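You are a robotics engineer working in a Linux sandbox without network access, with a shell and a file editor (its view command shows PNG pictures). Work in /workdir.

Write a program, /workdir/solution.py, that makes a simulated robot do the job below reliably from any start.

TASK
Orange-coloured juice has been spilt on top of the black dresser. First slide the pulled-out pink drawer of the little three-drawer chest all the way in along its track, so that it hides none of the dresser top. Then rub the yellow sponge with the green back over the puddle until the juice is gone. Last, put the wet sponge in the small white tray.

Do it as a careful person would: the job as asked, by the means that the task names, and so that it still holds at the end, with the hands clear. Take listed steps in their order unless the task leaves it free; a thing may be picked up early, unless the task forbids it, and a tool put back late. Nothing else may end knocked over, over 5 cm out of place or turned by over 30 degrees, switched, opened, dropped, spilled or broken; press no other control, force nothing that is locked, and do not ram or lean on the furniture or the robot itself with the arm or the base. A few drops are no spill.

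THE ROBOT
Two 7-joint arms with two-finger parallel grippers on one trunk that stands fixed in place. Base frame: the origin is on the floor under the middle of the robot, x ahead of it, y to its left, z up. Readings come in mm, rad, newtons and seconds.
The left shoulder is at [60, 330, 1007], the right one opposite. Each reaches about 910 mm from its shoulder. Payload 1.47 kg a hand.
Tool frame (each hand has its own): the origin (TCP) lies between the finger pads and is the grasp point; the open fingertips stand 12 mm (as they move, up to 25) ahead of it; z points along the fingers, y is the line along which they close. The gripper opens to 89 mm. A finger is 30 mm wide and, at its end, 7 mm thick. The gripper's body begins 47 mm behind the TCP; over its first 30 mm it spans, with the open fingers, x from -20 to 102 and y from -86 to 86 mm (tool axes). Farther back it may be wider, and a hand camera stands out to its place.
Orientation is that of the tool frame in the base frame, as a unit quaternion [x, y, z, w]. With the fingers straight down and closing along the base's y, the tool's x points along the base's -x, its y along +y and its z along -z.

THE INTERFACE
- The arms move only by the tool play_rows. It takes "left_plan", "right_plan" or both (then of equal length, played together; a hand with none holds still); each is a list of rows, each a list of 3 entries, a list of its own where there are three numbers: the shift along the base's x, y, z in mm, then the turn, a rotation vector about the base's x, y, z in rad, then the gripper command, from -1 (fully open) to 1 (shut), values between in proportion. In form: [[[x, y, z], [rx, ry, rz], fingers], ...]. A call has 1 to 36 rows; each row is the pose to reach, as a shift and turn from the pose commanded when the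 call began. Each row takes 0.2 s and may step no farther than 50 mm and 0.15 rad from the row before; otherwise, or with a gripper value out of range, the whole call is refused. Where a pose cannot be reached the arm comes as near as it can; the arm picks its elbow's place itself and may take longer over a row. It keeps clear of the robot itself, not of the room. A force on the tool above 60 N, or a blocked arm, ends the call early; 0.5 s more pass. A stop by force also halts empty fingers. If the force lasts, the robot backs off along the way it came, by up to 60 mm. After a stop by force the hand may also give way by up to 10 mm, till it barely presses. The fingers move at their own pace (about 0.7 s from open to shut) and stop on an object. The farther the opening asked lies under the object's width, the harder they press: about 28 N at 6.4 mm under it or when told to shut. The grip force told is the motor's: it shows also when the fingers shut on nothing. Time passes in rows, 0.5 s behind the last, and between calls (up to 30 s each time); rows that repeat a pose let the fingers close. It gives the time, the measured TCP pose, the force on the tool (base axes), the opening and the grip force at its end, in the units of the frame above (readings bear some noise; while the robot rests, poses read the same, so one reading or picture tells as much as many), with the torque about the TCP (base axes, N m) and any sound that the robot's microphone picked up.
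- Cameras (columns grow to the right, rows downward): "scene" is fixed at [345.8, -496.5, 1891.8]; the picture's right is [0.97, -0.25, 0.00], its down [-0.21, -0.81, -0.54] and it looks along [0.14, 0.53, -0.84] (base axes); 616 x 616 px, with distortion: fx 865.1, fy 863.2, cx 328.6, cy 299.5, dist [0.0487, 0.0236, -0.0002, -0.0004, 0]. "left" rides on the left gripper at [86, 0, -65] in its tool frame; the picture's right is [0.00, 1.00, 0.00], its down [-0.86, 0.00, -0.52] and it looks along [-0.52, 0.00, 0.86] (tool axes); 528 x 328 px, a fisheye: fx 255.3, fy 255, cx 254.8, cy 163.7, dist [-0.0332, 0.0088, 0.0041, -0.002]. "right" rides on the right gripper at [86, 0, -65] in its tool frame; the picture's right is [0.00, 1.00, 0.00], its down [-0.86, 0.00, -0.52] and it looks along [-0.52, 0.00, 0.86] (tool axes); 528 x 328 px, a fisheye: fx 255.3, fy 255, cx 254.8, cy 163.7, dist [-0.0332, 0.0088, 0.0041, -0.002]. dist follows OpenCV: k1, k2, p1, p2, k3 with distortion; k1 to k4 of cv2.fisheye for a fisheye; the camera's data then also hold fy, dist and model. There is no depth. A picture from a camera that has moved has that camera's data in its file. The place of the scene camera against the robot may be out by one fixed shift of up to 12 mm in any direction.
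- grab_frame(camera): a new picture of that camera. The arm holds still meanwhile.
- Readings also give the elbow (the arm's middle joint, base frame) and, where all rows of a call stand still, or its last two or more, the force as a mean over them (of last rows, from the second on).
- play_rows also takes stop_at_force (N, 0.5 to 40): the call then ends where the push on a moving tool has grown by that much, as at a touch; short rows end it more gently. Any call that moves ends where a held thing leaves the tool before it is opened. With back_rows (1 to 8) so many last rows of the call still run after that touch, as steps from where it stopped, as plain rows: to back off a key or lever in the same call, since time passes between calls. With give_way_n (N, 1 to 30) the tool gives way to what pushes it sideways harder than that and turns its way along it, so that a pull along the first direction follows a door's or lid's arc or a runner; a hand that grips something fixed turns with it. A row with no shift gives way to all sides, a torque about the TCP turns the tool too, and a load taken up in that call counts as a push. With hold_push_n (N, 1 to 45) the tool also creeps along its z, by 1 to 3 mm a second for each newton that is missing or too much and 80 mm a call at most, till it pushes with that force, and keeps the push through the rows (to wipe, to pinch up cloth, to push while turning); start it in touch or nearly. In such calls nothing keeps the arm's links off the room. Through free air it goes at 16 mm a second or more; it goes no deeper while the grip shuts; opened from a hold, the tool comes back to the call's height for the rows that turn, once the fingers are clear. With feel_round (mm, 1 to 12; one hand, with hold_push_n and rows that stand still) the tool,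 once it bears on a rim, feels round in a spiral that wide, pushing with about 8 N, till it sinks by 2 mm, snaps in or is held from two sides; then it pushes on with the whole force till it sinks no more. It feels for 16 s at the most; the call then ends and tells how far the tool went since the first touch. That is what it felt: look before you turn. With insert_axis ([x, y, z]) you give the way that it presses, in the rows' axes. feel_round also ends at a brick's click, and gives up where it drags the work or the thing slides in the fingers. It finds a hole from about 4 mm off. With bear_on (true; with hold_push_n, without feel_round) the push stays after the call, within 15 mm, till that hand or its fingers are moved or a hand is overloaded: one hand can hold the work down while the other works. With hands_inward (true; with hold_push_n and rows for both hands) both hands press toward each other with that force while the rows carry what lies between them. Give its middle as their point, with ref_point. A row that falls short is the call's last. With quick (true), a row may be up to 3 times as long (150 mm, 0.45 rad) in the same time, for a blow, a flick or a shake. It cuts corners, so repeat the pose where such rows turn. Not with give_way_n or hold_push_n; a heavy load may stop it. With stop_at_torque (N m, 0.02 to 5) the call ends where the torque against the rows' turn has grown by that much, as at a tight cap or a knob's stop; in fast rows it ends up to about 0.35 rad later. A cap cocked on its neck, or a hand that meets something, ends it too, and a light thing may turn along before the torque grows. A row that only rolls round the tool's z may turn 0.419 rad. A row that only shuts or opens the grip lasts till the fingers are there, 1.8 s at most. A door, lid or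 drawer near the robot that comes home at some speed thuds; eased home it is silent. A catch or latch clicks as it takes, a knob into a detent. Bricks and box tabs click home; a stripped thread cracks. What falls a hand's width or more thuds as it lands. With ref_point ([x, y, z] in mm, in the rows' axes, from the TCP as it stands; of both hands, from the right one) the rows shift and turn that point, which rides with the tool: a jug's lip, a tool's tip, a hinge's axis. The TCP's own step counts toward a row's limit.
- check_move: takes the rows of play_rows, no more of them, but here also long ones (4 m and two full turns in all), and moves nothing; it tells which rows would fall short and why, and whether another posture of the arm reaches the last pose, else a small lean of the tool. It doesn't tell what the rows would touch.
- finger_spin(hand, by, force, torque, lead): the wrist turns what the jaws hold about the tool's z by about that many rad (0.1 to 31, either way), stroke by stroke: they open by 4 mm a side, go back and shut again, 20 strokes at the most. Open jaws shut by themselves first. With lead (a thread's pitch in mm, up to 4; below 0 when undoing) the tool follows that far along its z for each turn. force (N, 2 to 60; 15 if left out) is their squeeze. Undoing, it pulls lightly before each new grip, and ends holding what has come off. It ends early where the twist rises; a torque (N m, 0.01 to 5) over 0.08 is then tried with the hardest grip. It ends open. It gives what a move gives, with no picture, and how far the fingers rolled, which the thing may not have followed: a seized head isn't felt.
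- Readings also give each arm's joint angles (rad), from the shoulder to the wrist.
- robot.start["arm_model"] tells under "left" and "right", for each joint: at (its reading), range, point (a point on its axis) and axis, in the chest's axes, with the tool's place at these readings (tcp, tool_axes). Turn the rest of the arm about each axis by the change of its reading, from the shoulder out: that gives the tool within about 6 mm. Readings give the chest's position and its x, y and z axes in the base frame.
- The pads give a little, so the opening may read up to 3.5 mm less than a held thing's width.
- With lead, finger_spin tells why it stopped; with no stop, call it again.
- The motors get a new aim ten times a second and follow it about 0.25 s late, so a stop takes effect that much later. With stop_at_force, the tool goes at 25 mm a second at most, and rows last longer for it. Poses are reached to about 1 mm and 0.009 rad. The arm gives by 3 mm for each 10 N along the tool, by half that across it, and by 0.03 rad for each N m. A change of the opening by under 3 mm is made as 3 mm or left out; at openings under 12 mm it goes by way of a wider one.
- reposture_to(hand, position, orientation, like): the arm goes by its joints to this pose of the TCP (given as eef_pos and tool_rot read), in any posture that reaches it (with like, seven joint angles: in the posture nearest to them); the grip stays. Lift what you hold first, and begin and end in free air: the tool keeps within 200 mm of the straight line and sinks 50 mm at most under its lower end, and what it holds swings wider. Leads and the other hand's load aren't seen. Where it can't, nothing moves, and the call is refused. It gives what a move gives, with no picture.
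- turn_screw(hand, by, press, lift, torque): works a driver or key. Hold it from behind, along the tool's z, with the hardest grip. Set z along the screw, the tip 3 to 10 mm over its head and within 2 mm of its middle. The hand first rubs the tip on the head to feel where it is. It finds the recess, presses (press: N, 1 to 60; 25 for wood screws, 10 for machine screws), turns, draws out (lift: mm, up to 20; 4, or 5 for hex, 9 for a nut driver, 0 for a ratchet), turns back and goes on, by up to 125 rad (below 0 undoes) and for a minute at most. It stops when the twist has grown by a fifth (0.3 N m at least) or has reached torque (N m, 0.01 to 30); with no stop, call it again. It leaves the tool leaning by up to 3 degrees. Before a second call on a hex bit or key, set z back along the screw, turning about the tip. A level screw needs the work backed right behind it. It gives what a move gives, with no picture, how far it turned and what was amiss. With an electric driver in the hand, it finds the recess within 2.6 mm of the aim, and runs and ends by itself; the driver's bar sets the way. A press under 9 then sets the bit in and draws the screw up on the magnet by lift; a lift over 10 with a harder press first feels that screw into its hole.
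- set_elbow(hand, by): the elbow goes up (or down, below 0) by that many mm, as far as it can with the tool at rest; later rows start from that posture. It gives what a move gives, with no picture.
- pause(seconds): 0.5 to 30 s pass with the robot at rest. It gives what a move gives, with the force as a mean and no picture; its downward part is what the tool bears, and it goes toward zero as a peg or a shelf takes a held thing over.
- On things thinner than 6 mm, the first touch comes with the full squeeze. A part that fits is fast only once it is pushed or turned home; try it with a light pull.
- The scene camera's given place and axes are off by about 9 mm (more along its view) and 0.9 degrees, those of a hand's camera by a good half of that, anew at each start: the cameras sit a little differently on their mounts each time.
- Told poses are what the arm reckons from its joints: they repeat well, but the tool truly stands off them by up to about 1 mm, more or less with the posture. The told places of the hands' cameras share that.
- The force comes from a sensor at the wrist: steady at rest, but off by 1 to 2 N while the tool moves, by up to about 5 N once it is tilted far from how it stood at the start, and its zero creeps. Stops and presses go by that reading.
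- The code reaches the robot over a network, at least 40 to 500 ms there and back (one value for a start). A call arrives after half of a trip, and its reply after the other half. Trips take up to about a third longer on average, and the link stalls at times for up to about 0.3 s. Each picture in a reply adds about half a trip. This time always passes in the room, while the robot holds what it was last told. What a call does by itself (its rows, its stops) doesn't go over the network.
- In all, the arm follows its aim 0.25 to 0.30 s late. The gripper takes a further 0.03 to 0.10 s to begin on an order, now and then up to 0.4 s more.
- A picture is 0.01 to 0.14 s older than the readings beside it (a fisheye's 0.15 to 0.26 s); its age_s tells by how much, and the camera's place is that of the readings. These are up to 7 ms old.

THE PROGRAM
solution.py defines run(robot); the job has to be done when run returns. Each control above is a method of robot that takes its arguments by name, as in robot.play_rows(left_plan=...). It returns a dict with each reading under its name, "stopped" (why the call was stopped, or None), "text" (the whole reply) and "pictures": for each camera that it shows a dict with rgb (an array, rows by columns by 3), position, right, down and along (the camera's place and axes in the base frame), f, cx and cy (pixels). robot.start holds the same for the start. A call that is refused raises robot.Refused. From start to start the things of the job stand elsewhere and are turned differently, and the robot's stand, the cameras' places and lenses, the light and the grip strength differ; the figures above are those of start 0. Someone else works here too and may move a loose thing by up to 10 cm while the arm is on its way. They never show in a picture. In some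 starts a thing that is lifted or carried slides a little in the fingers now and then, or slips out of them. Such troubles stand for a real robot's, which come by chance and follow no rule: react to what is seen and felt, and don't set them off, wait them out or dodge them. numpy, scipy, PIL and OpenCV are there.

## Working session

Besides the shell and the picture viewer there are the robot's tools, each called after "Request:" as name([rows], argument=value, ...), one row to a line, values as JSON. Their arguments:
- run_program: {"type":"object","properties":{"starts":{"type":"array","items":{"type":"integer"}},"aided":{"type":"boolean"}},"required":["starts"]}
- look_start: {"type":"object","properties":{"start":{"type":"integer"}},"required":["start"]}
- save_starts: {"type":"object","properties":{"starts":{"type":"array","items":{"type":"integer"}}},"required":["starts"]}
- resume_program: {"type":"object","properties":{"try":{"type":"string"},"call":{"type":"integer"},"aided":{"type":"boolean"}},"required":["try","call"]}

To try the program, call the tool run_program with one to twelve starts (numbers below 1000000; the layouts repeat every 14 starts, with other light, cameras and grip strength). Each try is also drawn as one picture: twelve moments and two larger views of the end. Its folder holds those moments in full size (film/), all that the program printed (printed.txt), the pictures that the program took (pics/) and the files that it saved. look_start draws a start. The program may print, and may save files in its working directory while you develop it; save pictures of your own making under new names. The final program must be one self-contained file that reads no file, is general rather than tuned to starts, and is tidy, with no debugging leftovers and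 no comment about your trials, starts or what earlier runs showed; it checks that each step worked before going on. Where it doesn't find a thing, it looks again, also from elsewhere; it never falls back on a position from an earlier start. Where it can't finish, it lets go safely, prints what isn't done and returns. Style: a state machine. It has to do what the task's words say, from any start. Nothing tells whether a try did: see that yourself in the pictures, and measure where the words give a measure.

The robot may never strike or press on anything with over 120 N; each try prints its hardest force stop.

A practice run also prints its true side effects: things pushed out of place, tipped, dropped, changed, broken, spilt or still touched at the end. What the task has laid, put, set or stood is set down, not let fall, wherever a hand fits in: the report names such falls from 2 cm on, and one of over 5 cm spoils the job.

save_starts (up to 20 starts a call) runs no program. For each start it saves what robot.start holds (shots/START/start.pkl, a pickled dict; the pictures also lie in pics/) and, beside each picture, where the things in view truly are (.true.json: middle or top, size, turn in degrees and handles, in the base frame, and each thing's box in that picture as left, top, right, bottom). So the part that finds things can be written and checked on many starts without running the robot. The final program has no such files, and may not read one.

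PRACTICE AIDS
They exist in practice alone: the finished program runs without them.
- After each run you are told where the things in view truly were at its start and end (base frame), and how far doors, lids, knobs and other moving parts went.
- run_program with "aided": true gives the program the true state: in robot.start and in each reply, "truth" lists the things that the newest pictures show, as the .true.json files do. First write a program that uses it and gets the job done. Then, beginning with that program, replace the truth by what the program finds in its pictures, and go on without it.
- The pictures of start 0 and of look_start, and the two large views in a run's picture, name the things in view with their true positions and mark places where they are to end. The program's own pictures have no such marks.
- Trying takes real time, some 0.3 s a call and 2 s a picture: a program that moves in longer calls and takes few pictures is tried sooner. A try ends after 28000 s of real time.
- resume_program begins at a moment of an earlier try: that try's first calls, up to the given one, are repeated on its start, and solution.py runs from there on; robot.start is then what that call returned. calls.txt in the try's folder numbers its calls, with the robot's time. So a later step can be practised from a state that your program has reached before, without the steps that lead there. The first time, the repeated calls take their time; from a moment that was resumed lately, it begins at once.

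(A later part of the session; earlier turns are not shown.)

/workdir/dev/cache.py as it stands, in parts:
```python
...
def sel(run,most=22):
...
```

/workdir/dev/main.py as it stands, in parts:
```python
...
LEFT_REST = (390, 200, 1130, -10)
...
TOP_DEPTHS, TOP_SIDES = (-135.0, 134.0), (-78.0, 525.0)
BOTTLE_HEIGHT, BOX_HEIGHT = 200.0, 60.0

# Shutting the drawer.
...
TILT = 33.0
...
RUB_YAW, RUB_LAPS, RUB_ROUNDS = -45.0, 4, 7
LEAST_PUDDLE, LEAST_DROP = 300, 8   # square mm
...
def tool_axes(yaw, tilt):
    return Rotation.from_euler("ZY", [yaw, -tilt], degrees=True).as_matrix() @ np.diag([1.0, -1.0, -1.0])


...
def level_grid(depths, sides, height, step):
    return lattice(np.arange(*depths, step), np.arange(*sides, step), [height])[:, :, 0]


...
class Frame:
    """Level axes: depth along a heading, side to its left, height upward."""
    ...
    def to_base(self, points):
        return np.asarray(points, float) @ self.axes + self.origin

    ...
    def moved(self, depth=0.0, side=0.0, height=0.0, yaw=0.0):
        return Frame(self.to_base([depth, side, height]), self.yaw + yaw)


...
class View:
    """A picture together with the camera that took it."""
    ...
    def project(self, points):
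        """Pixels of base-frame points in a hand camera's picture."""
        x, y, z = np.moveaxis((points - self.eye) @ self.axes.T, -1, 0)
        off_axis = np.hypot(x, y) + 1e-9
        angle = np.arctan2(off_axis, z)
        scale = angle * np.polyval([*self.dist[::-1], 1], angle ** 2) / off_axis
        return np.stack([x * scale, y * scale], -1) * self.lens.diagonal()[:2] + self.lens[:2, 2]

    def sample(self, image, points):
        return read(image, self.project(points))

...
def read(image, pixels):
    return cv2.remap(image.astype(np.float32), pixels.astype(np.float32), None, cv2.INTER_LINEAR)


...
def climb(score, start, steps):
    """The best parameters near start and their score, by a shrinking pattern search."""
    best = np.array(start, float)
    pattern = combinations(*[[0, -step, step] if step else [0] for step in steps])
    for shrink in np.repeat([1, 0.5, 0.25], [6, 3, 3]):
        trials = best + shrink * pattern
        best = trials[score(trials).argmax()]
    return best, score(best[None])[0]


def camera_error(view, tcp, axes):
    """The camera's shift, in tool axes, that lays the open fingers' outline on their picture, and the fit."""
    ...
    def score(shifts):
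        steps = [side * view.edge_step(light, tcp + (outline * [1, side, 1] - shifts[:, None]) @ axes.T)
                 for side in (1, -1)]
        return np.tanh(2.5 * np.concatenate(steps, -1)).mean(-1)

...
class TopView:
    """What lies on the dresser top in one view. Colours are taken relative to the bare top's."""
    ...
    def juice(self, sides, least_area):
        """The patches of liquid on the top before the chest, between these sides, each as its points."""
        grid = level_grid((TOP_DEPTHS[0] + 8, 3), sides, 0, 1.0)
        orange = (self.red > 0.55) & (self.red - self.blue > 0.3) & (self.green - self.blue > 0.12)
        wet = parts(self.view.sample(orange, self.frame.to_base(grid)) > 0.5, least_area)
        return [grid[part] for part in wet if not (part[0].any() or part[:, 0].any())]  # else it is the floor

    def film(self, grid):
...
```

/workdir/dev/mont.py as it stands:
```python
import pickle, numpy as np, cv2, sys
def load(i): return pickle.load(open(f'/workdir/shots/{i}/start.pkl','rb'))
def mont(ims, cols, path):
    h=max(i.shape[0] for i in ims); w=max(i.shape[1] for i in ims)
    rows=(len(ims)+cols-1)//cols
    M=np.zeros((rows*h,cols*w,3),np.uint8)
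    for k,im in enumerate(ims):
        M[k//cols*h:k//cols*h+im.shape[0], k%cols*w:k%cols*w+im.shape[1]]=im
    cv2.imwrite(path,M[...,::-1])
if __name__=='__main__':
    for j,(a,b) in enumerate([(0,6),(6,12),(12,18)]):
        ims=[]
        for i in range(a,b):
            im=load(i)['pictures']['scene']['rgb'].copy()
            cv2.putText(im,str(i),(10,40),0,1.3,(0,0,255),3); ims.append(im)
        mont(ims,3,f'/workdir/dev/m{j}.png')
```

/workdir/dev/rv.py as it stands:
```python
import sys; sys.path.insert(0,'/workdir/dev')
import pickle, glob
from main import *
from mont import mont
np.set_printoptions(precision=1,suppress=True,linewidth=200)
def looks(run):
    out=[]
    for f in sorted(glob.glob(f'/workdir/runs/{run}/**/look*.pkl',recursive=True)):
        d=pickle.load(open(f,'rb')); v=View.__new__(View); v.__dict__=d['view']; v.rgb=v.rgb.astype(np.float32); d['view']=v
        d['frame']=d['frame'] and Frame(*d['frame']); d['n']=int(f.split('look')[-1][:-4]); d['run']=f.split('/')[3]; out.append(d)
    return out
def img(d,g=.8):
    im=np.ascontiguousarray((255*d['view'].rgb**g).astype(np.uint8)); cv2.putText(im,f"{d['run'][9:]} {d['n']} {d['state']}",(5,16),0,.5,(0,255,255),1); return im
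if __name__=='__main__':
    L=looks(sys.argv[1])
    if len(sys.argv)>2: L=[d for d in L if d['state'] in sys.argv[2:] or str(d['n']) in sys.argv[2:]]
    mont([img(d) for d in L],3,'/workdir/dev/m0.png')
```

View /workdir/runs/017_start124/film.png

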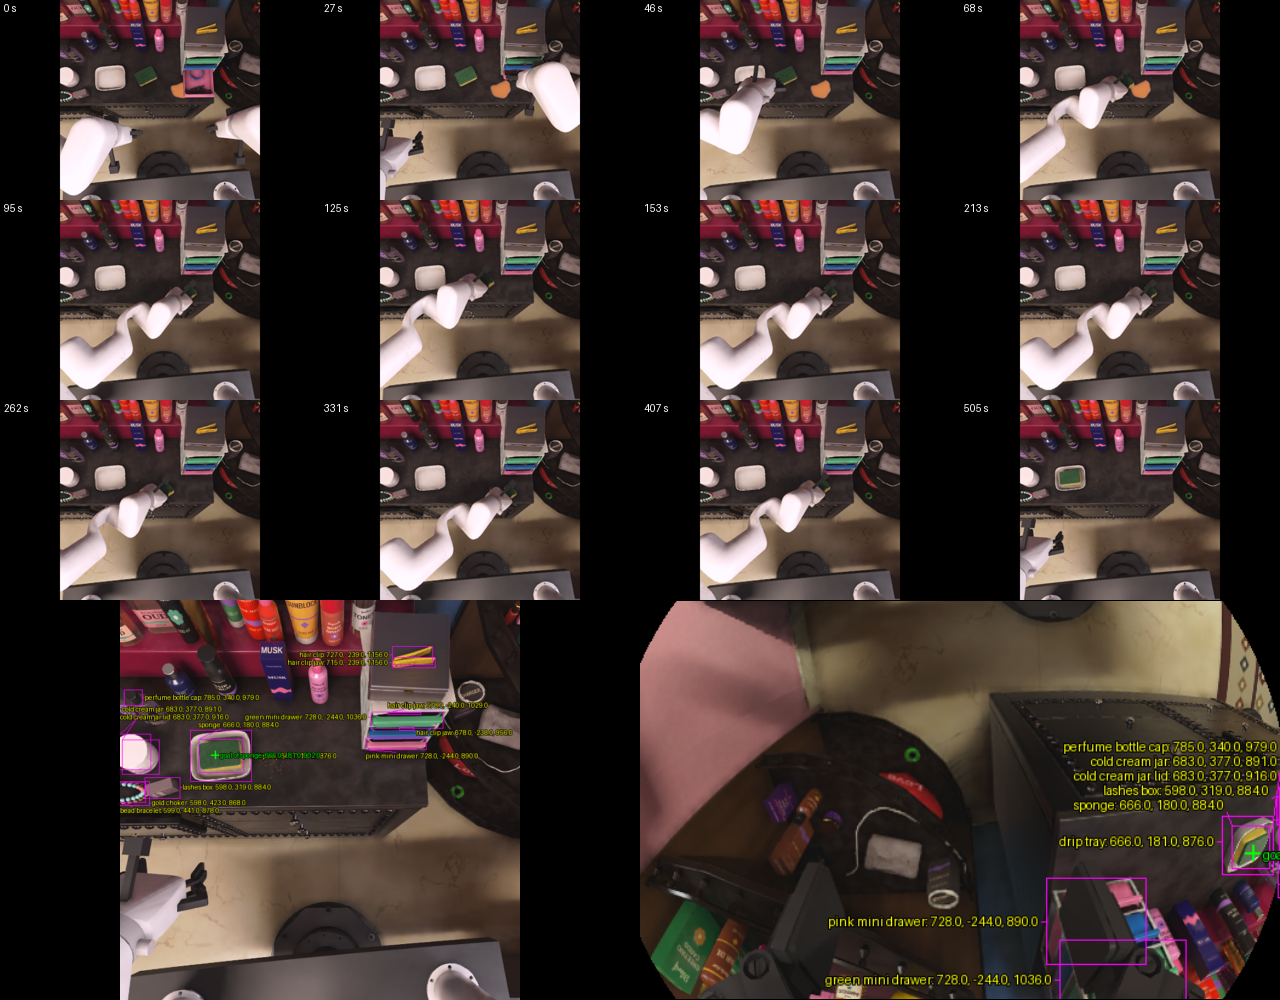

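```bash
cd /workdir && python3 - <<'E'
from PIL import Image
import numpy as np
fs=['041','061','080','096','144','159']
ims=[Image.open(f'runs/017_start124/pics/{f}_left.png').convert('RGB') for f in fs]
w,h=ims[0].size
m=Image.new('RGB',(w*2,h*3))
for i,im in enumerate(ims): m.paste(im,((i%2)*w,(i//2)*h))
m=m.resize((int(w*2*1.4),int(h*3*1.4)),Image.LANCZOS)
m.save('/tmp/m124.png')
E
cat dev/hooks.py; cat dev/cache.py; cat runs/017_start124/pics/061_left.json
```

```text
# ======== development hooks
np.set_printoptions(precision=1, suppress=True, linewidth=220)
_LOG = open("log.txt", "w")
def _log(*a):
    print(*a, file=_LOG, flush=True)
def _f(v):
    if v is None: return "None"
    if isinstance(v, Frame): return f"F{v.origin}{v.yaw:.1f}"
    if isinstance(v, (tuple, list)): return "(" + ",".join(_f(x) for x in v) + ")"
    v = np.asarray(v, float)
    if v.ndim == 0: return f"{v:.2f}"
    return str(v) if v.size <= 8 else f"<{v.shape} {v.min(0)}..{v.max(0)}>" if v.ndim == 2 and v.shape[1] <= 5 else f"<{v.shape}>"
def _wrap(owner, name):
    g = globals(); f = g[name] if owner is None else getattr(owner, name)
    def w(*a, **k):
        r = f(*a, **k); _log("     ", name, _f(r)); return r
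    g.__setitem__(name, w) if owner is None else setattr(owner, name, w)
for _n in ("camera_error", "drawer_gap", "drawer_frame", "crossing", "climb", "rub_lap"): _wrap(None, _n)
for _n in ("sponge", "tray", "tray_end", "sponge_lead", "juice"): _wrap(TopView, _n)
for _n in ("slide", "lay_down"): _wrap(Planner, _n)
for _n in ("touch_down", "press"): _wrap(Hand, _n)
_J = []
_play = Hand.play
def _p(self, path, **o):
    ok = _play(self, path, **o); r = self.reading; F = _J[0].frame or BASE
    _log(f"  {self.name[0]} t={r['time_s']} aim", F.from_base(path[-1][:3]), f"yaw {path[-1][3]-F.yaw:.0f} off", F.from_base(self.told("eef_pos")) - F.from_base(path[-1][:3]),
         "re %.3f" % np.linalg.norm(Rotation.from_matrix(tool_axes(*path[-1][3:]) @ self.axes().T).as_rotvec()), "F", self.told("ft_force"), "w", self.told("gripper_width"), self.told("grasp_force"), "q", self.told("joint angles"), r["stopped"] or "", r.get("sound", ""))
    if r["stopped"] and "stop_at_force" not in o: print("STOP", r["time_s"], r["stopped"])
    return ok
Hand.play = _p
_look = Hand.look
def _l(self):
    import pickle
    v = _look(self); j = _J[0]; _J.append(0)
    pickle.dump(dict(view={**v.__dict__, "rgb": v.rgb.astype(np.float16)}, frame=j.frame and (j.frame.origin, j.frame.yaw), aim=self.aim, state=j.state, hand=self.name, tcp=self.told("eef_pos"), axes=self.axes()), open(f"look{len(_J)-1:02d}.pkl", "wb"))
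    _log("    look", len(_J) - 1)
    return v
Hand.look = _l
def _state(n):
    f = getattr(Job, n)
    def w(self):
        if not _J: _J.append(self)
        self.state = n
        t = max(self.left.reading["time_s"], self.right.reading["time_s"])
        _log(n, t, _f(self.frame)); b = self.film
        r = f(self); extra = ""
        if n == "check_juice" and b is not None and self.film is not None: extra = "(%.3f)" % (b - self.film).max(); _log("   film", extra)
        print("".join(x[:2] for x in n.split("_")) + f"@{t:.0f}" + extra, end=" ")
        return r
    setattr(Job, n, w)
for _s in State:
    if _s is not State.DONE: _state(_s.name.lower())
import sys; sys.path.insert(0,'/workdir/dev')
from rv import *
import os
def sel(run,most=22):
    out=[]
    for r in sorted(glob.glob(f'/workdir/runs/{run}')):
        for f in sorted(glob.glob(r+'/look*.pkl')):
            n=int(f.split('look')[-1][:-4])
            if n>most: continue
            d=pickle.load(open(f,'rb')); v=View.__new__(View); v.__dict__=d['view']; v.rgb=v.rgb.astype(np.float32); d['view']=v
            d['frame']=d['frame'] and Frame(*d['frame']); d['n']=n; d['run']=f.split('/')[3]
            if d['hand']=='left' and d['frame']:
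                F=d['frame']; d['pose']=np.append(F.from_base(d['aim'][:3]),d['aim'][3]-F.yaw); out.append(d)
    return out
{"position": [676.6, -29.2, 1053.7], "right": [-0.7556, -0.655, -0.0038], "down": [-0.6546, 0.7552, -0.0357], "along": [0.0263, -0.0245, -0.9994], "f": 255.3, "cx": 254.8, "cy": 163.7, "fy": 255.0, "dist": [-0.0332, 0.0088, 0.0041, -0.002], "model": "fisheye", "age_s": 0.177}
```

View /tmp/m124.png

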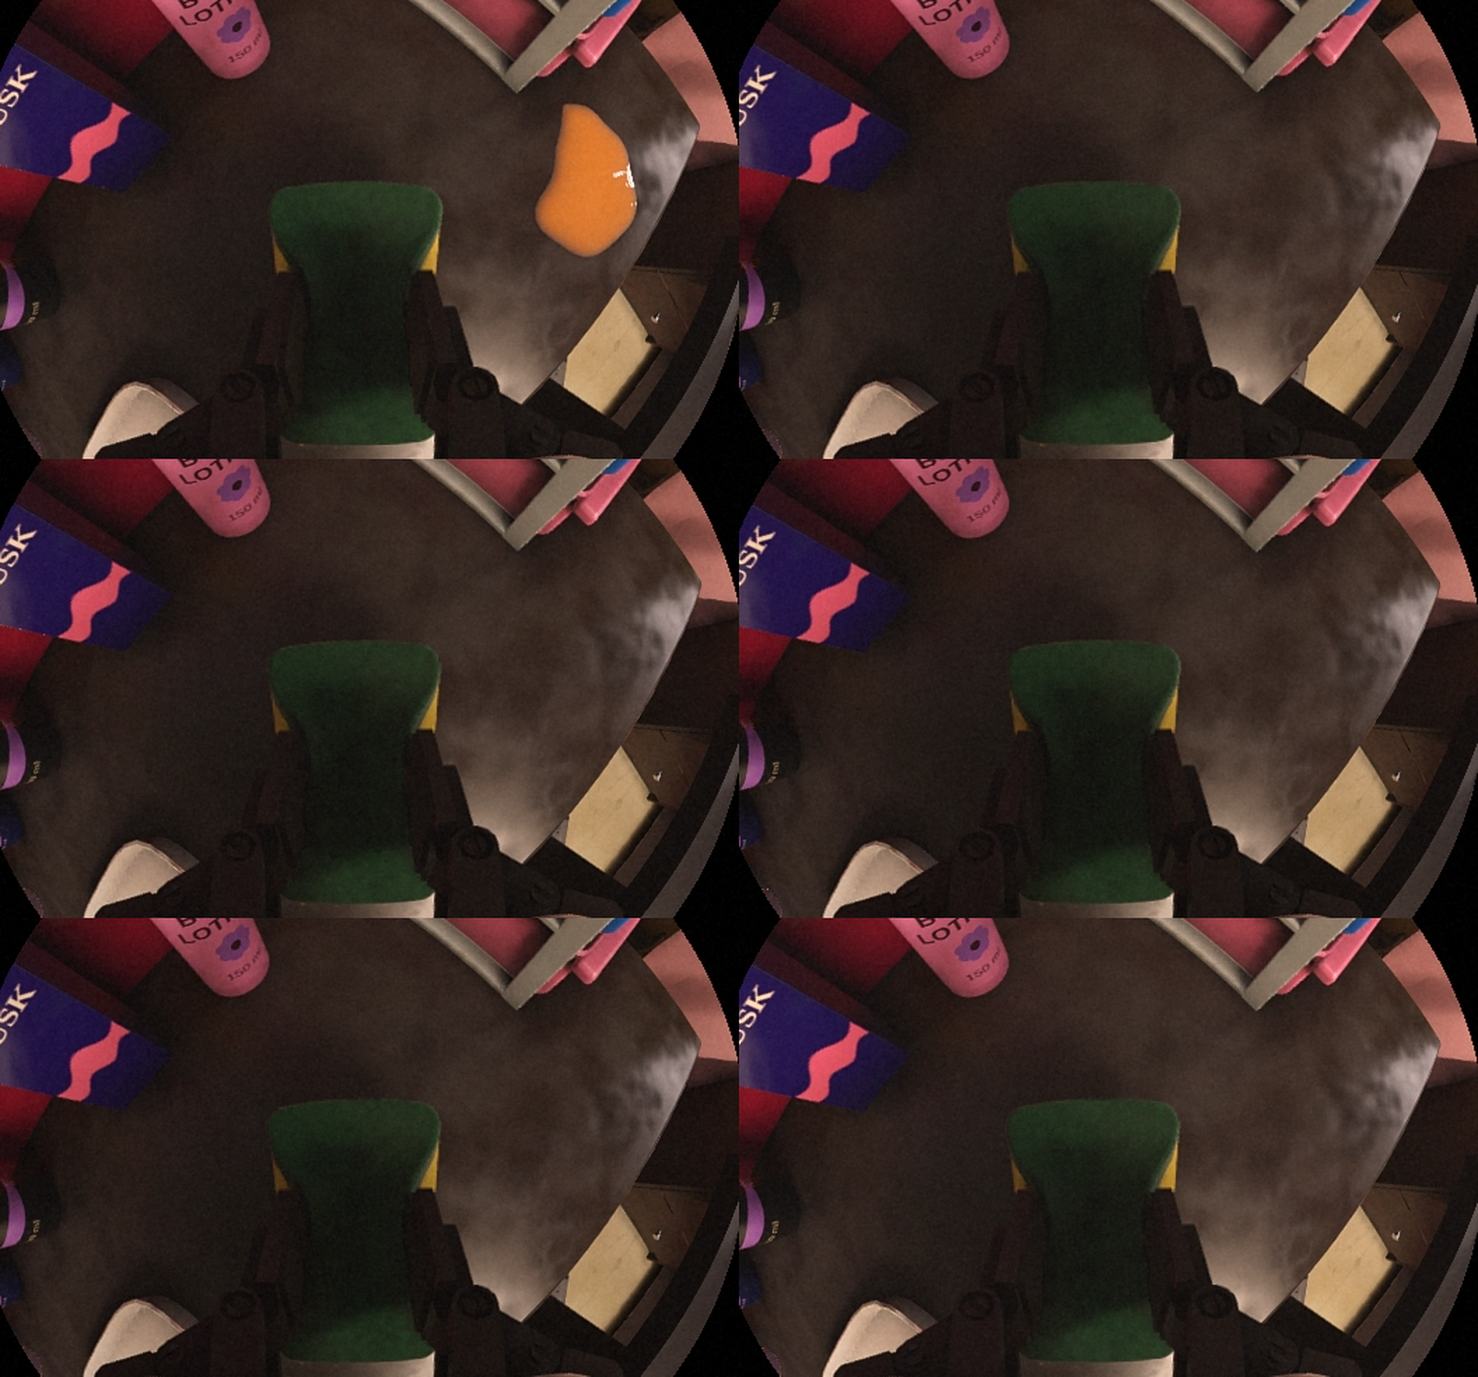

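```bash
cd /workdir && cat dev/rv.py; grep -n "^check_juice" runs/016_start30/log.txt | head -2; cat runs/016_start30/printed.txt | head -c 600; cat > /tmp/r124.py <<'E'
import sys,json; sys.path.insert(0,'/workdir/dev')
from main import *
from PIL import Image
R='/workdir/runs/017_start124/pics/'
def pic(n):
    d=json.load(open(R+n+'.json')); d['rgb']=np.array(Image.open(R+n+'.png').convert('RGB')); return d
out=[]
F=Frame((728-52,-244+3.6,864),-4)
for n in ['041','061','080','159']:
    v=View(pic(n+'_left')); t=TopView(v,F)
    orange=(t.red>0.55)&(t.red-t.blue>0.3)&(t.green-t.blue>0.12)
    im=(np.clip(v.rgb*1.5,0,1)*255).astype(np.uint8); im[orange]=(0,255,255)
    for d in (-127,3):
        p=v.project(F.to_base([[d,s,0] for s in range(-100,150,5)]))
        for x,y in p: cv2.circle(im,(int(x),int(y)),0,(255,255,0),-1)
    out.append(im[:,250:])
m=np.concatenate([np.concatenate(out[:2],1),np.concatenate(out[2:],1)],0)
Image.fromarray(m).resize((m.shape[1]*2,m.shape[0]*2),Image.NEAREST).save('/tmp/o.png')
E
python3 /tmp/r124.py
```

```text
import sys; sys.path.insert(0,'/workdir/dev')
import pickle, glob
from main import *
from mont import mont
np.set_printoptions(precision=1,suppress=True,linewidth=200)
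def looks(run):
    out=[]
    for f in sorted(glob.glob(f'/workdir/runs/{run}/**/look*.pkl',recursive=True)):
        d=pickle.load(open(f,'rb')); v=View.__new__(View); v.__dict__=d['view']; v.rgb=v.rgb.astype(np.float32); d['view']=v
        d['frame']=d['frame'] and Frame(*d['frame']); d['n']=int(f.split('look')[-1][:-4]); d['run']=f.split('/')[3]; out.append(d)
    return out
def img(d,g=.8):
    im=np.ascontiguousarray((255*d['view'].rgb**g).astype(np.uint8)); cv2.putText(im,f"{d['run'][9:]} {d['n']} {d['state']}",(5,16),0,.5,(0,255,255),1); return im
if __name__=='__main__':
    L=looks(sys.argv[1])
    if len(sys.argv)>2: L=[d for d in L if d['state'] in sys.argv[2:] or str(d['n']) in sys.argv[2:]]
    mont([img(d) for d in L],3,'/workdir/dev/m0.png')
95:check_juice 74.9 F[ 607.6 -232.6  873.5]-1.9
148:check_juice 122.0 F[ 607.6 -232.6  873.5]-1.9
30 fich@0 medr@6 pudr@11 chdr@23 pudr@25 chdr@35 su@40 apsp@42 slsp@44 su@56 apsp@60 grsp@63 chju@75 DROP ru@77 lego@90 su@103 apsp@107 grsp@110 chju@122 ru@124 chju@153(0.441) ru@155 chju@183(0.023) aptr@185 laintr@193 su@200 The job is done.
```

View /tmp/o.png

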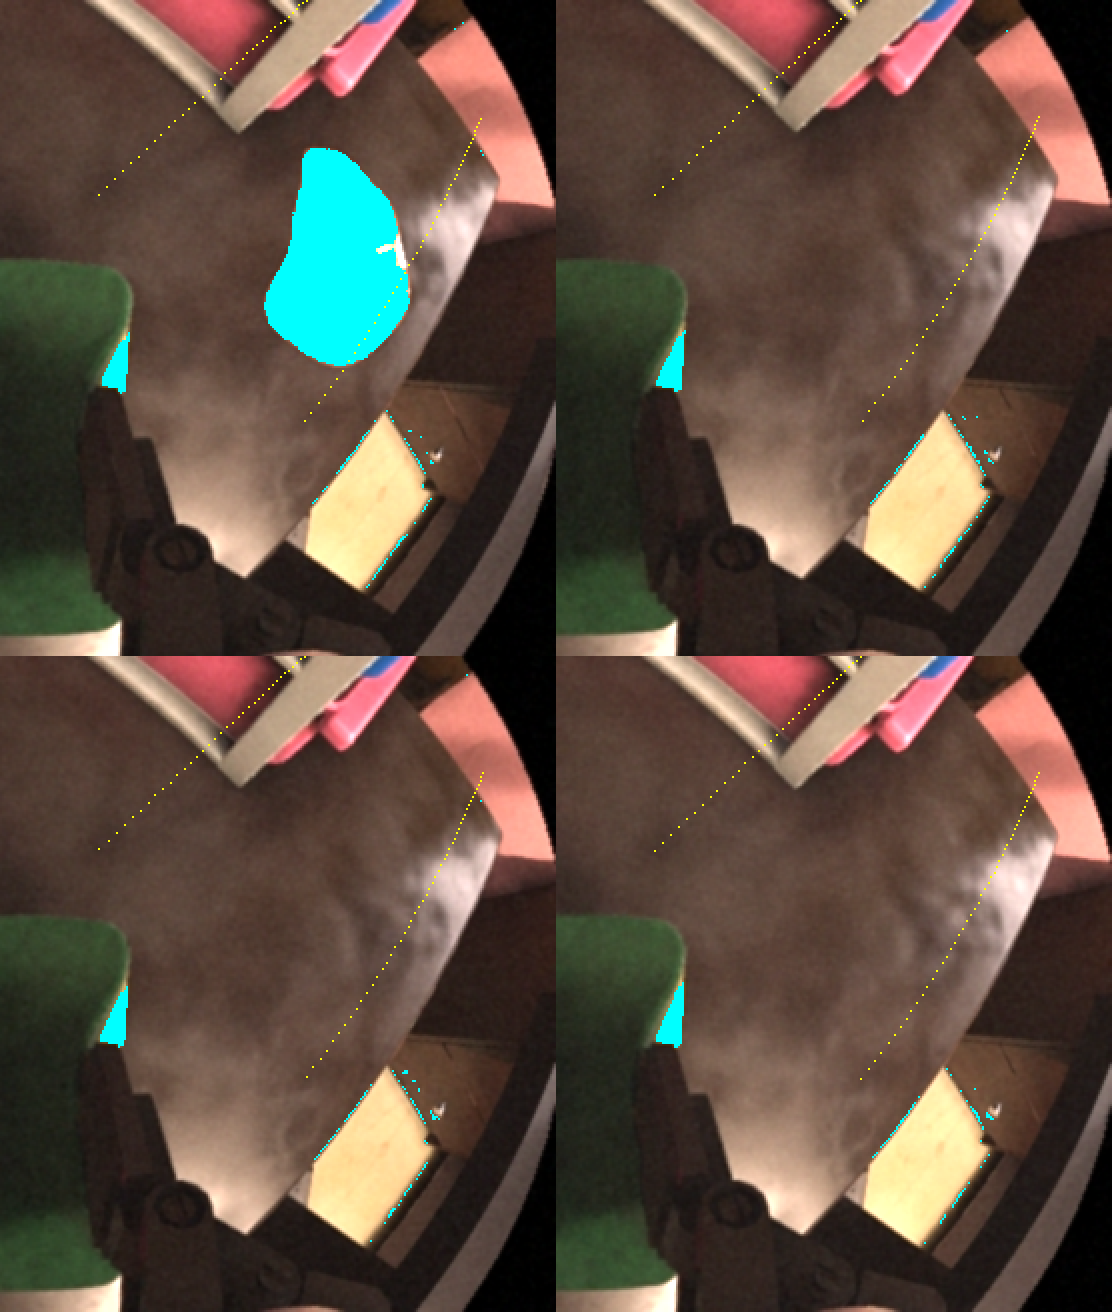

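```bash
cd /workdir && cat > /tmp/r124.py <<'E'
import sys,json; sys.path.insert(0,'/workdir/dev')
from main import *
from PIL import Image
R='/workdir/runs/017_start124/pics/'
def pic(n):
    d=json.load(open(R+n+'.json')); d['rgb']=np.array(Image.open(R+n+'.png').convert('RGB')); return d
out=[]
F=Frame((728-87,-244+6,864),-4.5)
# calibrate
v=View(pic('004_left')); ax=tool_axes(LEFT_REST[3],TILT)
sh,fit=camera_error(v,np.array(LEFT_REST[:3],float),ax); print(sh,fit)
before=None
for n in ['041','061','080','096','113','129','144','159']:
    v=View(pic(n+'_left'),tool_axes(RUB_YAW+F.yaw,TILT)@sh); t=TopView(v,F)
    if before is None:
        spill=max(t.juice(TOP_SIDES,300),key=len); low,high=spill.min(0),spill.max(0); print(low,high)
        grid=level_grid((low[0] - 12, high[0] + 10), (low[1] - 30, high[1] + 25), 0, 1.0)
    drops=t.juice((grid[..., 1].min() - 50, grid[..., 1].max()), 1)
    film=t.film(grid)
    print(n,[(len(d),d.mean(0).round()) for d in drops], None if before is None else ((before-film).max().round(3), grid.reshape(-1,3)[(before-film).argmax()]))
    before=film
    orange=(t.red>0.55)&(t.red-t.blue>0.3)&(t.green-t.blue>0.12)
    im=(np.clip(v.rgb*1.5,0,1)*255).astype(np.uint8); im[orange]=(0,255,255)
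    for d in (-127,3):
        p=v.project(F.to_base([[d,s,0] for s in np.arange(grid[..., 1].min() - 50, grid[..., 1].max(),5)]))
        for x,y in p: cv2.circle(im,(int(x),int(y)),0,(255,255,0),-1)
    out.append(im[:,250:])
m=np.concatenate([np.concatenate(out[:2],1)],0)
Image.fromarray(m).resize((m.shape[1]*2,m.shape[0]*2),Image.NEAREST).save('/tmp/o.png')
E
python3 /tmp/r124.py
```

```text
[-0.45  0.   -0.75] 0.7572761
[-105.   31.    0.] [-15. 128.   0.]
041 [(1, array([-126.,  112.,    0.])), (1, array([-126.,  116.,    0.])), (2, array([-126.,  120.,    0.])), (6110, array([-61.,  77.,   0.]))] None
061 [(1, array([-126.,  121.,    0.]))] (np.float32(1.036), array([-70.,  74.,   0.]))
080 [(1, array([-126.,  113.,    0.])), (1, array([-126.,  118.,    0.])), (1, array([-126.,  120.,    0.])), (1, array([-126.,  122.,    0.]))] (np.float32(0.016), array([-105.,   54.,    0.]))
096 [] (np.float32(0.022), array([-95.,  80.,   0.]))
113 [(1, array([-126.,  142.,    0.]))] (np.float32(0.025), array([-16.,   1.,   0.]))
129 [(2, array([-126.,  114.,    0.]))] (np.float32(0.023), array([-68.,   1.,   0.]))
144 [(1, array([-126.,  119.,    0.]))] (np.float32(0.027), array([-6.,  1.,  0.]))
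159 [(1, array([-126.,  119.,    0.])), (2, array([-126.,  124.,    0.]))] (np.float32(0.038), array([-60.,  51.,   0.]))
```

View /tmp/o.png

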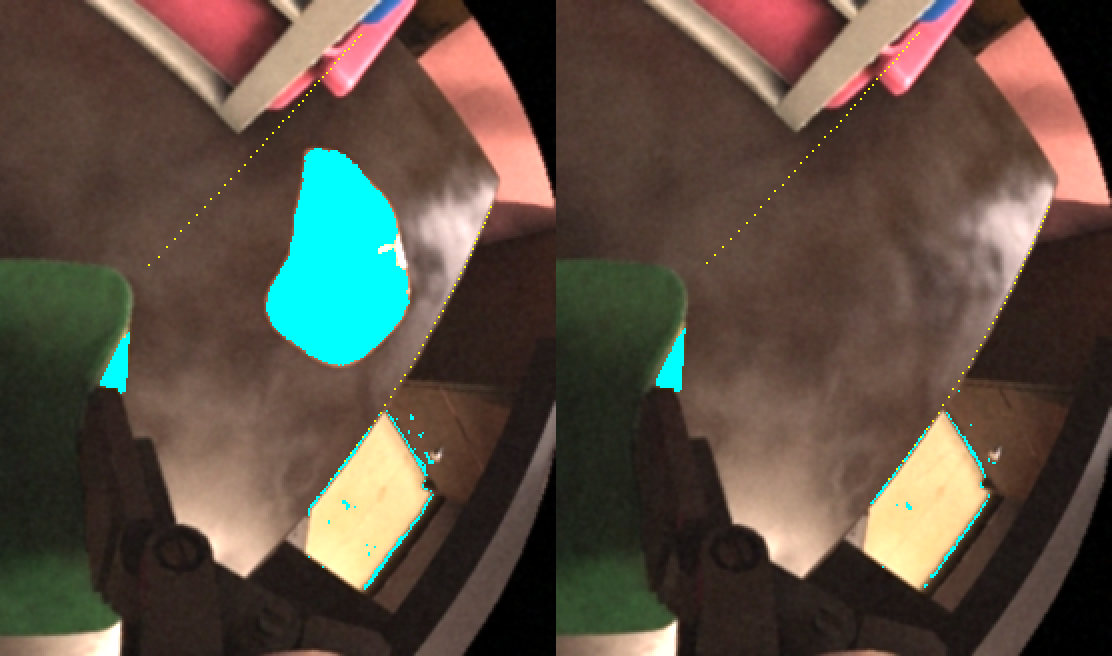

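```bash
cd /workdir && for d in runs/01[3-6]_*; do echo -n "$(basename $d) "; grep -m1 "juice (<" $d/log.txt | cut -c1-160; done
```

```text
013_start100       juice (<(10, 3) [-111.  -78.    0.]..[-106.  -77.    0.]>,<(5684, 3) [-102.   35.    0.]..[-18. 130.   0.]>)
013_start101       juice (<(373, 3) [-127.  -78.    0.]..[-99. -65.   0.]>,<(5968, 3) [-105.   43.    0.]..[-19. 139.   0.]>,<(17, 3) [  0. 273.   0.]..[  2. 281.   0.]>)
014_start102       juice (<(6689, 3) [-117.   31.    0.]..[-26. 133.   0.]>,<(344, 3) [-18. 133.   0.]..[  2. 195.   0.]>)
014_start103       juice (<(6494, 3) [-107.   19.    0.]..[-17. 121.   0.]>)
014_start104       juice (<(6405, 3) [-119.   32.    0.]..[-30. 131.   0.]>,<(380, 3) [-15. 202.   0.]..[  2. 262.   0.]>)
014_start105       juice (<(6527, 3) [-115.   44.    0.]..[-26. 145.   0.]>)
014_start106       juice (<(6498, 3) [-105.   34.    0.]..[-14. 134.   0.]>)
014_start107       juice (<(5618, 3) [-102.   36.    0.]..[-14. 130.   0.]>)
014_start108       juice (<(6698, 3) [-119.   24.    0.]..[-28. 127.   0.]>)
014_start109       juice (<(6202, 3) [-116.   31.    0.]..[-30. 131.   0.]>)
014_start110       juice (<(6167, 3) [-108.   38.    0.]..[-20. 136.   0.]>)
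014_start111       juice (<(6506, 3) [-115.   30.    0.]..[-24. 130.   0.]>)
014_start112       juice (<(6189, 3) [-106.   32.    0.]..[-18. 131.   0.]>)
014_start113       juice (<(5830, 3) [-118.   41.    0.]..[-29. 135.   0.]>)
015_start16       juice (<(6187, 3) [-108.   36.    0.]..[-21. 134.   0.]>)
015_start17       juice (<(5793, 3) [-116.   34.    0.]..[-32. 128.   0.]>)
015_start18       juice (<(6368, 3) [-118.   33.    0.]..[-30. 132.   0.]>,<(300, 3) [-20. 135.   0.]..[  2. 196.   0.]>)
015_start19       juice (<(5989, 3) [-107.   37.    0.]..[-20. 134.   0.]>)
015_start20       juice (<(6483, 3) [-120.   36.    0.]..[-31. 136.   0.]>,<(365, 3) [-14. 204.   0.]..[  2. 264.   0.]>)
015_start21       juice (<(6380, 3) [-112.   43.    0.]..[-23. 142.   0.]>)
015_start22       juice (<(5477, 3) [-103.   40.    0.]..[-22. 133.   0.]>)
015_start23       juice (<(6204, 3) [-111.   31.    0.]..[-23. 130.   0.]>)
015_start24       juice (<(6548, 3) [-111.   37.    0.]..[-21. 137.   0.]>)
015_start25       juice (<(6508, 3) [-106.   34.    0.]..[-14. 134.   0.]>)
015_start27       juice (<(6508, 3) [-110.   27.    0.]..[-19. 128.   0.]>)
016_start17       juice (<(5856, 3) [-116.   34.    0.]..[-30. 129.   0.]>)
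016_start19       juice (<(6048, 3) [-111.   39.    0.]..[-24. 136.   0.]>)
016_start30       juice (<(5898, 3) [-110.   36.    0.]..[-24. 132.   0.]>)
```

```bash
cd /workdir/dev && cp main.py main_017.py && python3 - <<'E'
s=open('main.py').read()
old="""        return [grid[part] for part in wet if not (part[0].any() or part[:, 0].any())]  # else it is the floor
"""
new="""        by_edge = (grid[..., :2] - (TOP_DEPTHS[0], TOP_SIDES[0]) < EDGE_BAND).any(-1)
        return [grid[part] for part in wet if by_edge[part].mean() < 0.5]
"""
assert old in s; s=s.replace(old,new)
old="""BOTTLE_HEIGHT, BOX_HEIGHT = 200.0, 60.0
"""
new=old+"""EDGE_BAND = 20.0        # what looks orange this near the top's edges is the floor beyond them
"""
s=s.replace(old,new)
s=s.replace("        trials = best + shrink * pattern\n        best = trials[score(trials).argmax()]","        around = best + shrink * pattern\n        best = around[score(around).argmax()]")
open('main.py','w').write(s)
E
cat > /tmp/t11.py <<'E'
import sys; sys.path.insert(0,'/workdir/dev')
from cache import *
import collections
L=sel('01[3-6]_*',40)
by=collections.defaultdict(list)
for d in L: by[d['run']].append(d)
for r,ds in by.items():
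    su=[d for d in ds if d['state']=='survey'][0]
    p=TopView(su['view'],su['frame']).juice(TOP_SIDES,LEAST_PUDDLE)
    sp=max(p,key=len); lo,hi=sp.min(0),sp.max(0)
    o=[]
    for d in ds:
        if d['state']!='check_juice': continue
        res=set()
        for dd in (-6,-4,-2,0,2,4):
            t=TopView(d['view'],d['frame'].moved(depth=dd))
            res.add(len(t.juice((lo[1]-80,hi[1]+25),LEAST_DROP)))
        o.append(sorted(res))
    print(r,[len(x) for x in p],o)
E
python3 /tmp/t11.py; python3 /tmp/r124.py
```

```text
013_start100 [5489] [[1], [0], [0]]
013_start101 [6020] [[1], [1], [1], [0], [0], [0], [0]]
014_start102 [6436, 338] [[1], [0], [0]]
014_start103 [6180] [[1], [0], [0]]
014_start104 [6377, 380] [[1], [0], [0]]
014_start105 [6177] [[1], [0], [0]]
014_start106 [6360] [[1], [0], [0], [0]]
014_start107 [5712] [[1], [0], [0]]
014_start108 [6362] [[1], [0], [0]]
014_start109 [5986] [[1], [0], [0], [0]]
014_start110 [6202] [[1], [0], [0], [0]]
014_start111 [6170] [[1], [0], [0]]
014_start112 [6142, 317] [[1], [0], [0]]
014_start113 [5936] [[1], [0], [0]]
015_start16 [6242] [[1], [0], [0], [0]]
015_start17 [5823] [[1]]
015_start18 [6368, 300] [[1], [0], [0]]
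015_start19 [5860] [[1], [0], [0]]
015_start20 [6785, 367] [[1], [0], [0]]
015_start21 [6633] [[1], [0], [0]]
015_start22 [5479] [[3, 5, 6, 8], [0], [0]]
015_start23 [6264] [[1], [1], [0], [0], [0]]
015_start24 [6572] [[1], [0], [0], [0]]
015_start25 [6390] [[1], [0], [0], [0]]
015_start27 [6508] [[1], [0], [0]]
016_start17 [5856] [[1], [1], [0], [0], [0]]
016_start19 [5944] [[1], [0], [0]]
016_start30 [6006] [[1], [1], [0], [0]]
[-0.45  0.   -0.75] 0.7572761
[-105.   31.    0.] [-15. 128.   0.]
041 [(6110, array([-61.,  77.,   0.]))] None
061 [] (np.float32(1.036), array([-70.,  74.,   0.]))
080 [] (np.float32(0.016), array([-105.,   54.,    0.]))
096 [] (np.float32(0.022), array([-95.,  80.,   0.]))
113 [] (np.float32(0.025), array([-16.,   1.,   0.]))
129 [] (np.float32(0.023), array([-68.,   1.,   0.]))
144 [] (np.float32(0.027), array([-6.,  1.,  0.]))
159 [] (np.float32(0.038), array([-60.,  51.,   0.]))
```

```bash
cd /workdir/dev && cat > /tmp/t12.py <<'E'
import sys; sys.path.insert(0,'/workdir/dev')
from cache import *
import collections
L=sel('01[3-6]_*',40)
by=collections.defaultdict(list)
for d in L: by[d['run']].append(d)
show=[]
for r,ds in by.items():
    su=[d for d in ds if d['state']=='survey'][0]
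    cj=[d for d in ds if d['state']=='check_juice'][0]
    t=TopView(su['view'],su['frame'])
    sp=max(t.juice(TOP_SIDES,LEAST_PUDDLE),key=len); c=sp.mean(0)
    g=level_grid((c[0]-20,c[0]+20),(c[1]-20,c[1]+20),0,1.0)
    o=''
    for d in (su,cj):
        t=TopView(d['view'],d['frame'])
        o+=' | '+' '.join('%.2f'%np.median(t.view.sample(x,d['frame'].to_base(g))) for x in (t.red,t.red-t.blue,t.green-t.blue))
    print(r,o)
    if r=='015_start22': show=[img(su),img(cj)]
mont(show,2,'/tmp/o.png')
E
python3 /tmp/t12.py
```

```text
013_start100  | 1.21 0.61 0.38 | 1.39 0.57 0.27
013_start101  | 1.20 0.76 0.41 | 1.45 0.73 0.29
014_start102  | 1.37 1.06 0.60 | 1.57 1.02 0.53
014_start103  | 1.36 0.72 0.40 | 1.56 0.68 0.37
014_start104  | 1.24 0.73 0.50 | 1.56 0.67 0.44
014_start105  | 1.33 1.04 0.82 | 1.55 0.95 0.66
014_start106  | 1.47 1.26 1.01 | 1.68 1.21 0.85
014_start107  | 1.23 0.57 0.28 | 1.44 0.56 0.23
014_start108  | 1.30 0.85 0.51 | 1.46 0.83 0.45
014_start109  | 1.37 0.63 0.37 | 1.51 0.62 0.33
014_start110  | 1.41 0.77 0.41 | 1.60 0.70 0.33
014_start111  | 1.29 0.99 0.69 | 1.59 0.92 0.59
014_start112  | 1.25 0.58 0.34 | 1.55 0.52 0.25
014_start113  | 1.11 0.64 0.40 | 1.32 0.58 0.33
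015_start16  | 1.21 0.89 0.64 | 1.33 0.88 0.58
015_start17  | 1.28 0.66 0.36 | 1.54 0.59 0.30
015_start18  | 1.22 1.25 0.93 | 1.42 1.14 0.80
015_start19  | 1.23 0.61 0.39 | 1.54 0.59 0.32
015_start20  | 1.34 1.10 0.72 | 1.62 1.01 0.64
015_start21  | 1.34 0.86 0.62 | 1.52 0.87 0.49
015_start22  | 1.09 0.51 0.24 | 1.37 0.50 0.11
015_start23  | 1.37 0.74 0.42 | 1.56 0.67 0.41
015_start24  | 1.36 0.96 0.69 | 1.51 0.98 0.60
015_start25  | 1.36 0.79 0.58 | 1.52 0.76 0.48
015_start27  | 1.36 1.19 0.77 | 1.63 1.18 0.75
016_start17  | 1.29 0.65 0.36 | 1.55 0.59 0.30
016_start19  | 1.23 0.60 0.39 | 1.50 0.60 0.33
016_start30  | 1.11 0.64 0.36 | 1.31 0.60 0.29
```

View /tmp/o.png

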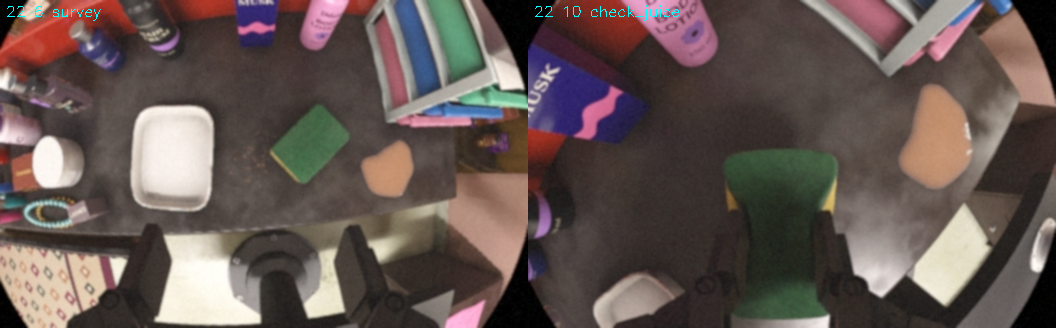

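```bash
cd /workdir/dev && cat > /tmp/t13.py <<'E'
import sys; sys.path.insert(0,'/workdir/dev')
from cache import *
import collections
L=sel('01[3-6]_*',40)
by=collections.defaultdict(list)
for d in L: by[d['run']].append(d)
for r,ds in by.items():
    su=[d for d in ds if d['state']=='survey'][0]
    sp=max(TopView(su['view'],su['frame']).juice(TOP_SIDES,LEAST_PUDDLE),key=len); lo,hi=sp.min(0),sp.max(0)
    cj=[d for d in ds if d['state']=='check_juice'][-1]
    o=[]
    for th in (0.12,0.06,0.03,0,-0.04,-0.08):
        t=TopView(su['view'],su['frame']); t.green=t.green+0.12-th
        a=[len(x) for x in t.juice(TOP_SIDES,LEAST_PUDDLE)]
        t=TopView(cj['view'],cj['frame']); t.green=t.green+0.12-th
        o.append((sorted(a)[::-1],[len(x) for x in t.juice((lo[1]-80,hi[1]+25),3)]))
    print(r,*[f'{a}{b} ' for a,b in o])
E
python3 /tmp/t13.py
```

```text
013_start100 [5489][]  [5489][]  [5489][]  [5489][]  [5489][]  [5489][] 
013_start101 [6020][]  [6165][]  [6165][]  [6165][]  [6165][]  [6165][] 
014_start102 [6436, 338][]  [6491, 338][]  [6491, 338][]  [6491, 338][]  [6491, 338][]  [6491, 338][] 
014_start103 [6180][]  [6263][]  [6263][]  [6263][]  [6263][]  [6263][] 
014_start104 [6377, 380][]  [6377, 380][]  [6377, 380][]  [6377, 380][]  [6377, 380][]  [6377, 380][] 
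014_start105 [6177][]  [6177][]  [6177][]  [6177][]  [6177][]  [6177][] 
014_start106 [6360][]  [6360][]  [6360][]  [6360][]  [6360][]  [6360][] 
014_start107 [5712][]  [5923][]  [5923][]  [5923][]  [5923][]  [5923][] 
014_start108 [6362][]  [6362][]  [6362][]  [6362][]  [6362][]  [6362][] 
014_start109 [5986][]  [5988][]  [5988][]  [5988][]  [5988][]  [5988][] 
014_start110 [6202][]  [6397][]  [6397][]  [6397][]  [6397][]  [6397][] 
014_start111 [6170][]  [6170][]  [6170][]  [6170][]  [6170][]  [6170][] 
014_start112 [6142, 317][]  [6142, 317][]  [6142, 317][]  [6142, 317][]  [6142, 317][]  [6142, 317][] 
014_start113 [5936][]  [5936][]  [5936][]  [5936][]  [5936][]  [5936][] 
015_start16 [6242][]  [6242][]  [6242][]  [6242][]  [6242][]  [6242][] 
015_start17 [5823][5443]  [5896][5501]  [5896][5501]  [5896][5501]  [5896][5501]  [5896][5501] 
015_start18 [6368, 300][]  [6368, 300][]  [6368, 300][]  [6368, 300][]  [6368, 300][]  [6368, 300][] 
015_start19 [5860][]  [5860][]  [5860][]  [5860][]  [5860][]  [5860][] 
015_start20 [6785, 367][]  [6786, 367][]  [6786, 367][]  [6786, 367][]  [6786, 367][]  [6786, 367][] 
015_start21 [6633][]  [6633][]  [6633][]  [6633][]  [6633][]  [6633][] 
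015_start22 [5479][]  [5704][]  [5704][]  [5704][]  [5704][]  [5704][] 
015_start23 [6264][]  [6504][]  [6504][]  [6504][]  [6504][]  [6504][] 
015_start24 [6572][]  [6572][]  [6572][]  [6572][]  [6572][]  [6572][] 
015_start25 [6390][]  [6390][]  [6390][]  [6390][]  [6390][]  [6390][] 
015_start27 [6508][]  [6510][]  [6510][]  [6510][]  [6510][]  [6510][] 
016_start17 [5856][]  [5941][]  [5941][]  [5941][]  [5941][]  [5941][] 
016_start19 [5944][]  [5944][]  [5944][]  [5944][]  [5944][]  [5944][] 
016_start30 [6006][]  [6014][]  [6014][]  [6014][]  [6014][]  [6014][] 
```

```bash
cd /workdir/dev && python3 - <<'E'
s=open('main.py').read()
old="(self.green - self.blue > 0.12)"
assert s.count(old)==1
s=s.replace(old,"(self.green > self.blue)")
open('main.py','w').write(s)
E
python3 /tmp/r124.py; cp main.py ../solution.py
cat > ends.py <<'E'
import sys,glob
from PIL import Image, ImageDraw
ds=sorted(glob.glob(f'/workdir/runs/{sys.argv[1]}_*'))
W,H=616,300
m=Image.new('RGB',(W*3,H*((len(ds)+2)//3)))
for i,d in enumerate(ds):
    f=sorted(glob.glob(d+'/film/*.png'))[-1]
    im=Image.open(f).convert('RGB')
    import numpy as np,cv2
    hsv=cv2.cvtColor(np.array(im),cv2.COLOR_RGB2HSV)
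    k=((abs(hsv[...,0].astype(int)-106)<8)&(hsv[...,1]>130)&(hsv[...,2]>110)).astype(np.float32)
    g=((abs(hsv[...,0].astype(int)-73)<10)&(hsv[...,1]>80)&(hsv[...,2]>110)).astype(np.float32)
    sc=cv2.blur(k,(41,41))*cv2.blur(g,(41,41)); y=np.unravel_index(sc.argmax(),sc.shape)[0] if sc.max()>0 else 200
    y0=int(np.clip(y-110,0,im.size[1]-H)); im=im.crop((0,y0,W,y0+H))
    ImageDraw.Draw(im).text((4,4),d.split('_')[-1],fill=(0,255,255))
    m.paste(im,((i%3)*W,(i//3)*H))
m.save('/tmp/ends.png')
E
python3 ends.py 017
```

```text
[-0.45  0.   -0.75] 0.7572761
[-106.   28.    0.] [-13. 130.   0.]
041 [(6461, array([-61.,  77.,   0.]))] None
061 [] (np.float32(1.044), array([-70.,  74.,   0.]))
080 [] (np.float32(0.015), array([-105.,   55.,    0.]))
096 [] (np.float32(0.022), array([-95.,  80.,   0.]))
113 [] (np.float32(0.024), array([-14.,  -2.,   0.]))
129 [] (np.float32(0.023), array([-69.,  -2.,   0.]))
144 [] (np.float32(0.022), array([-4., -2.,  0.]))
159 [] (np.float32(0.038), array([-60.,  51.,   0.]))
```

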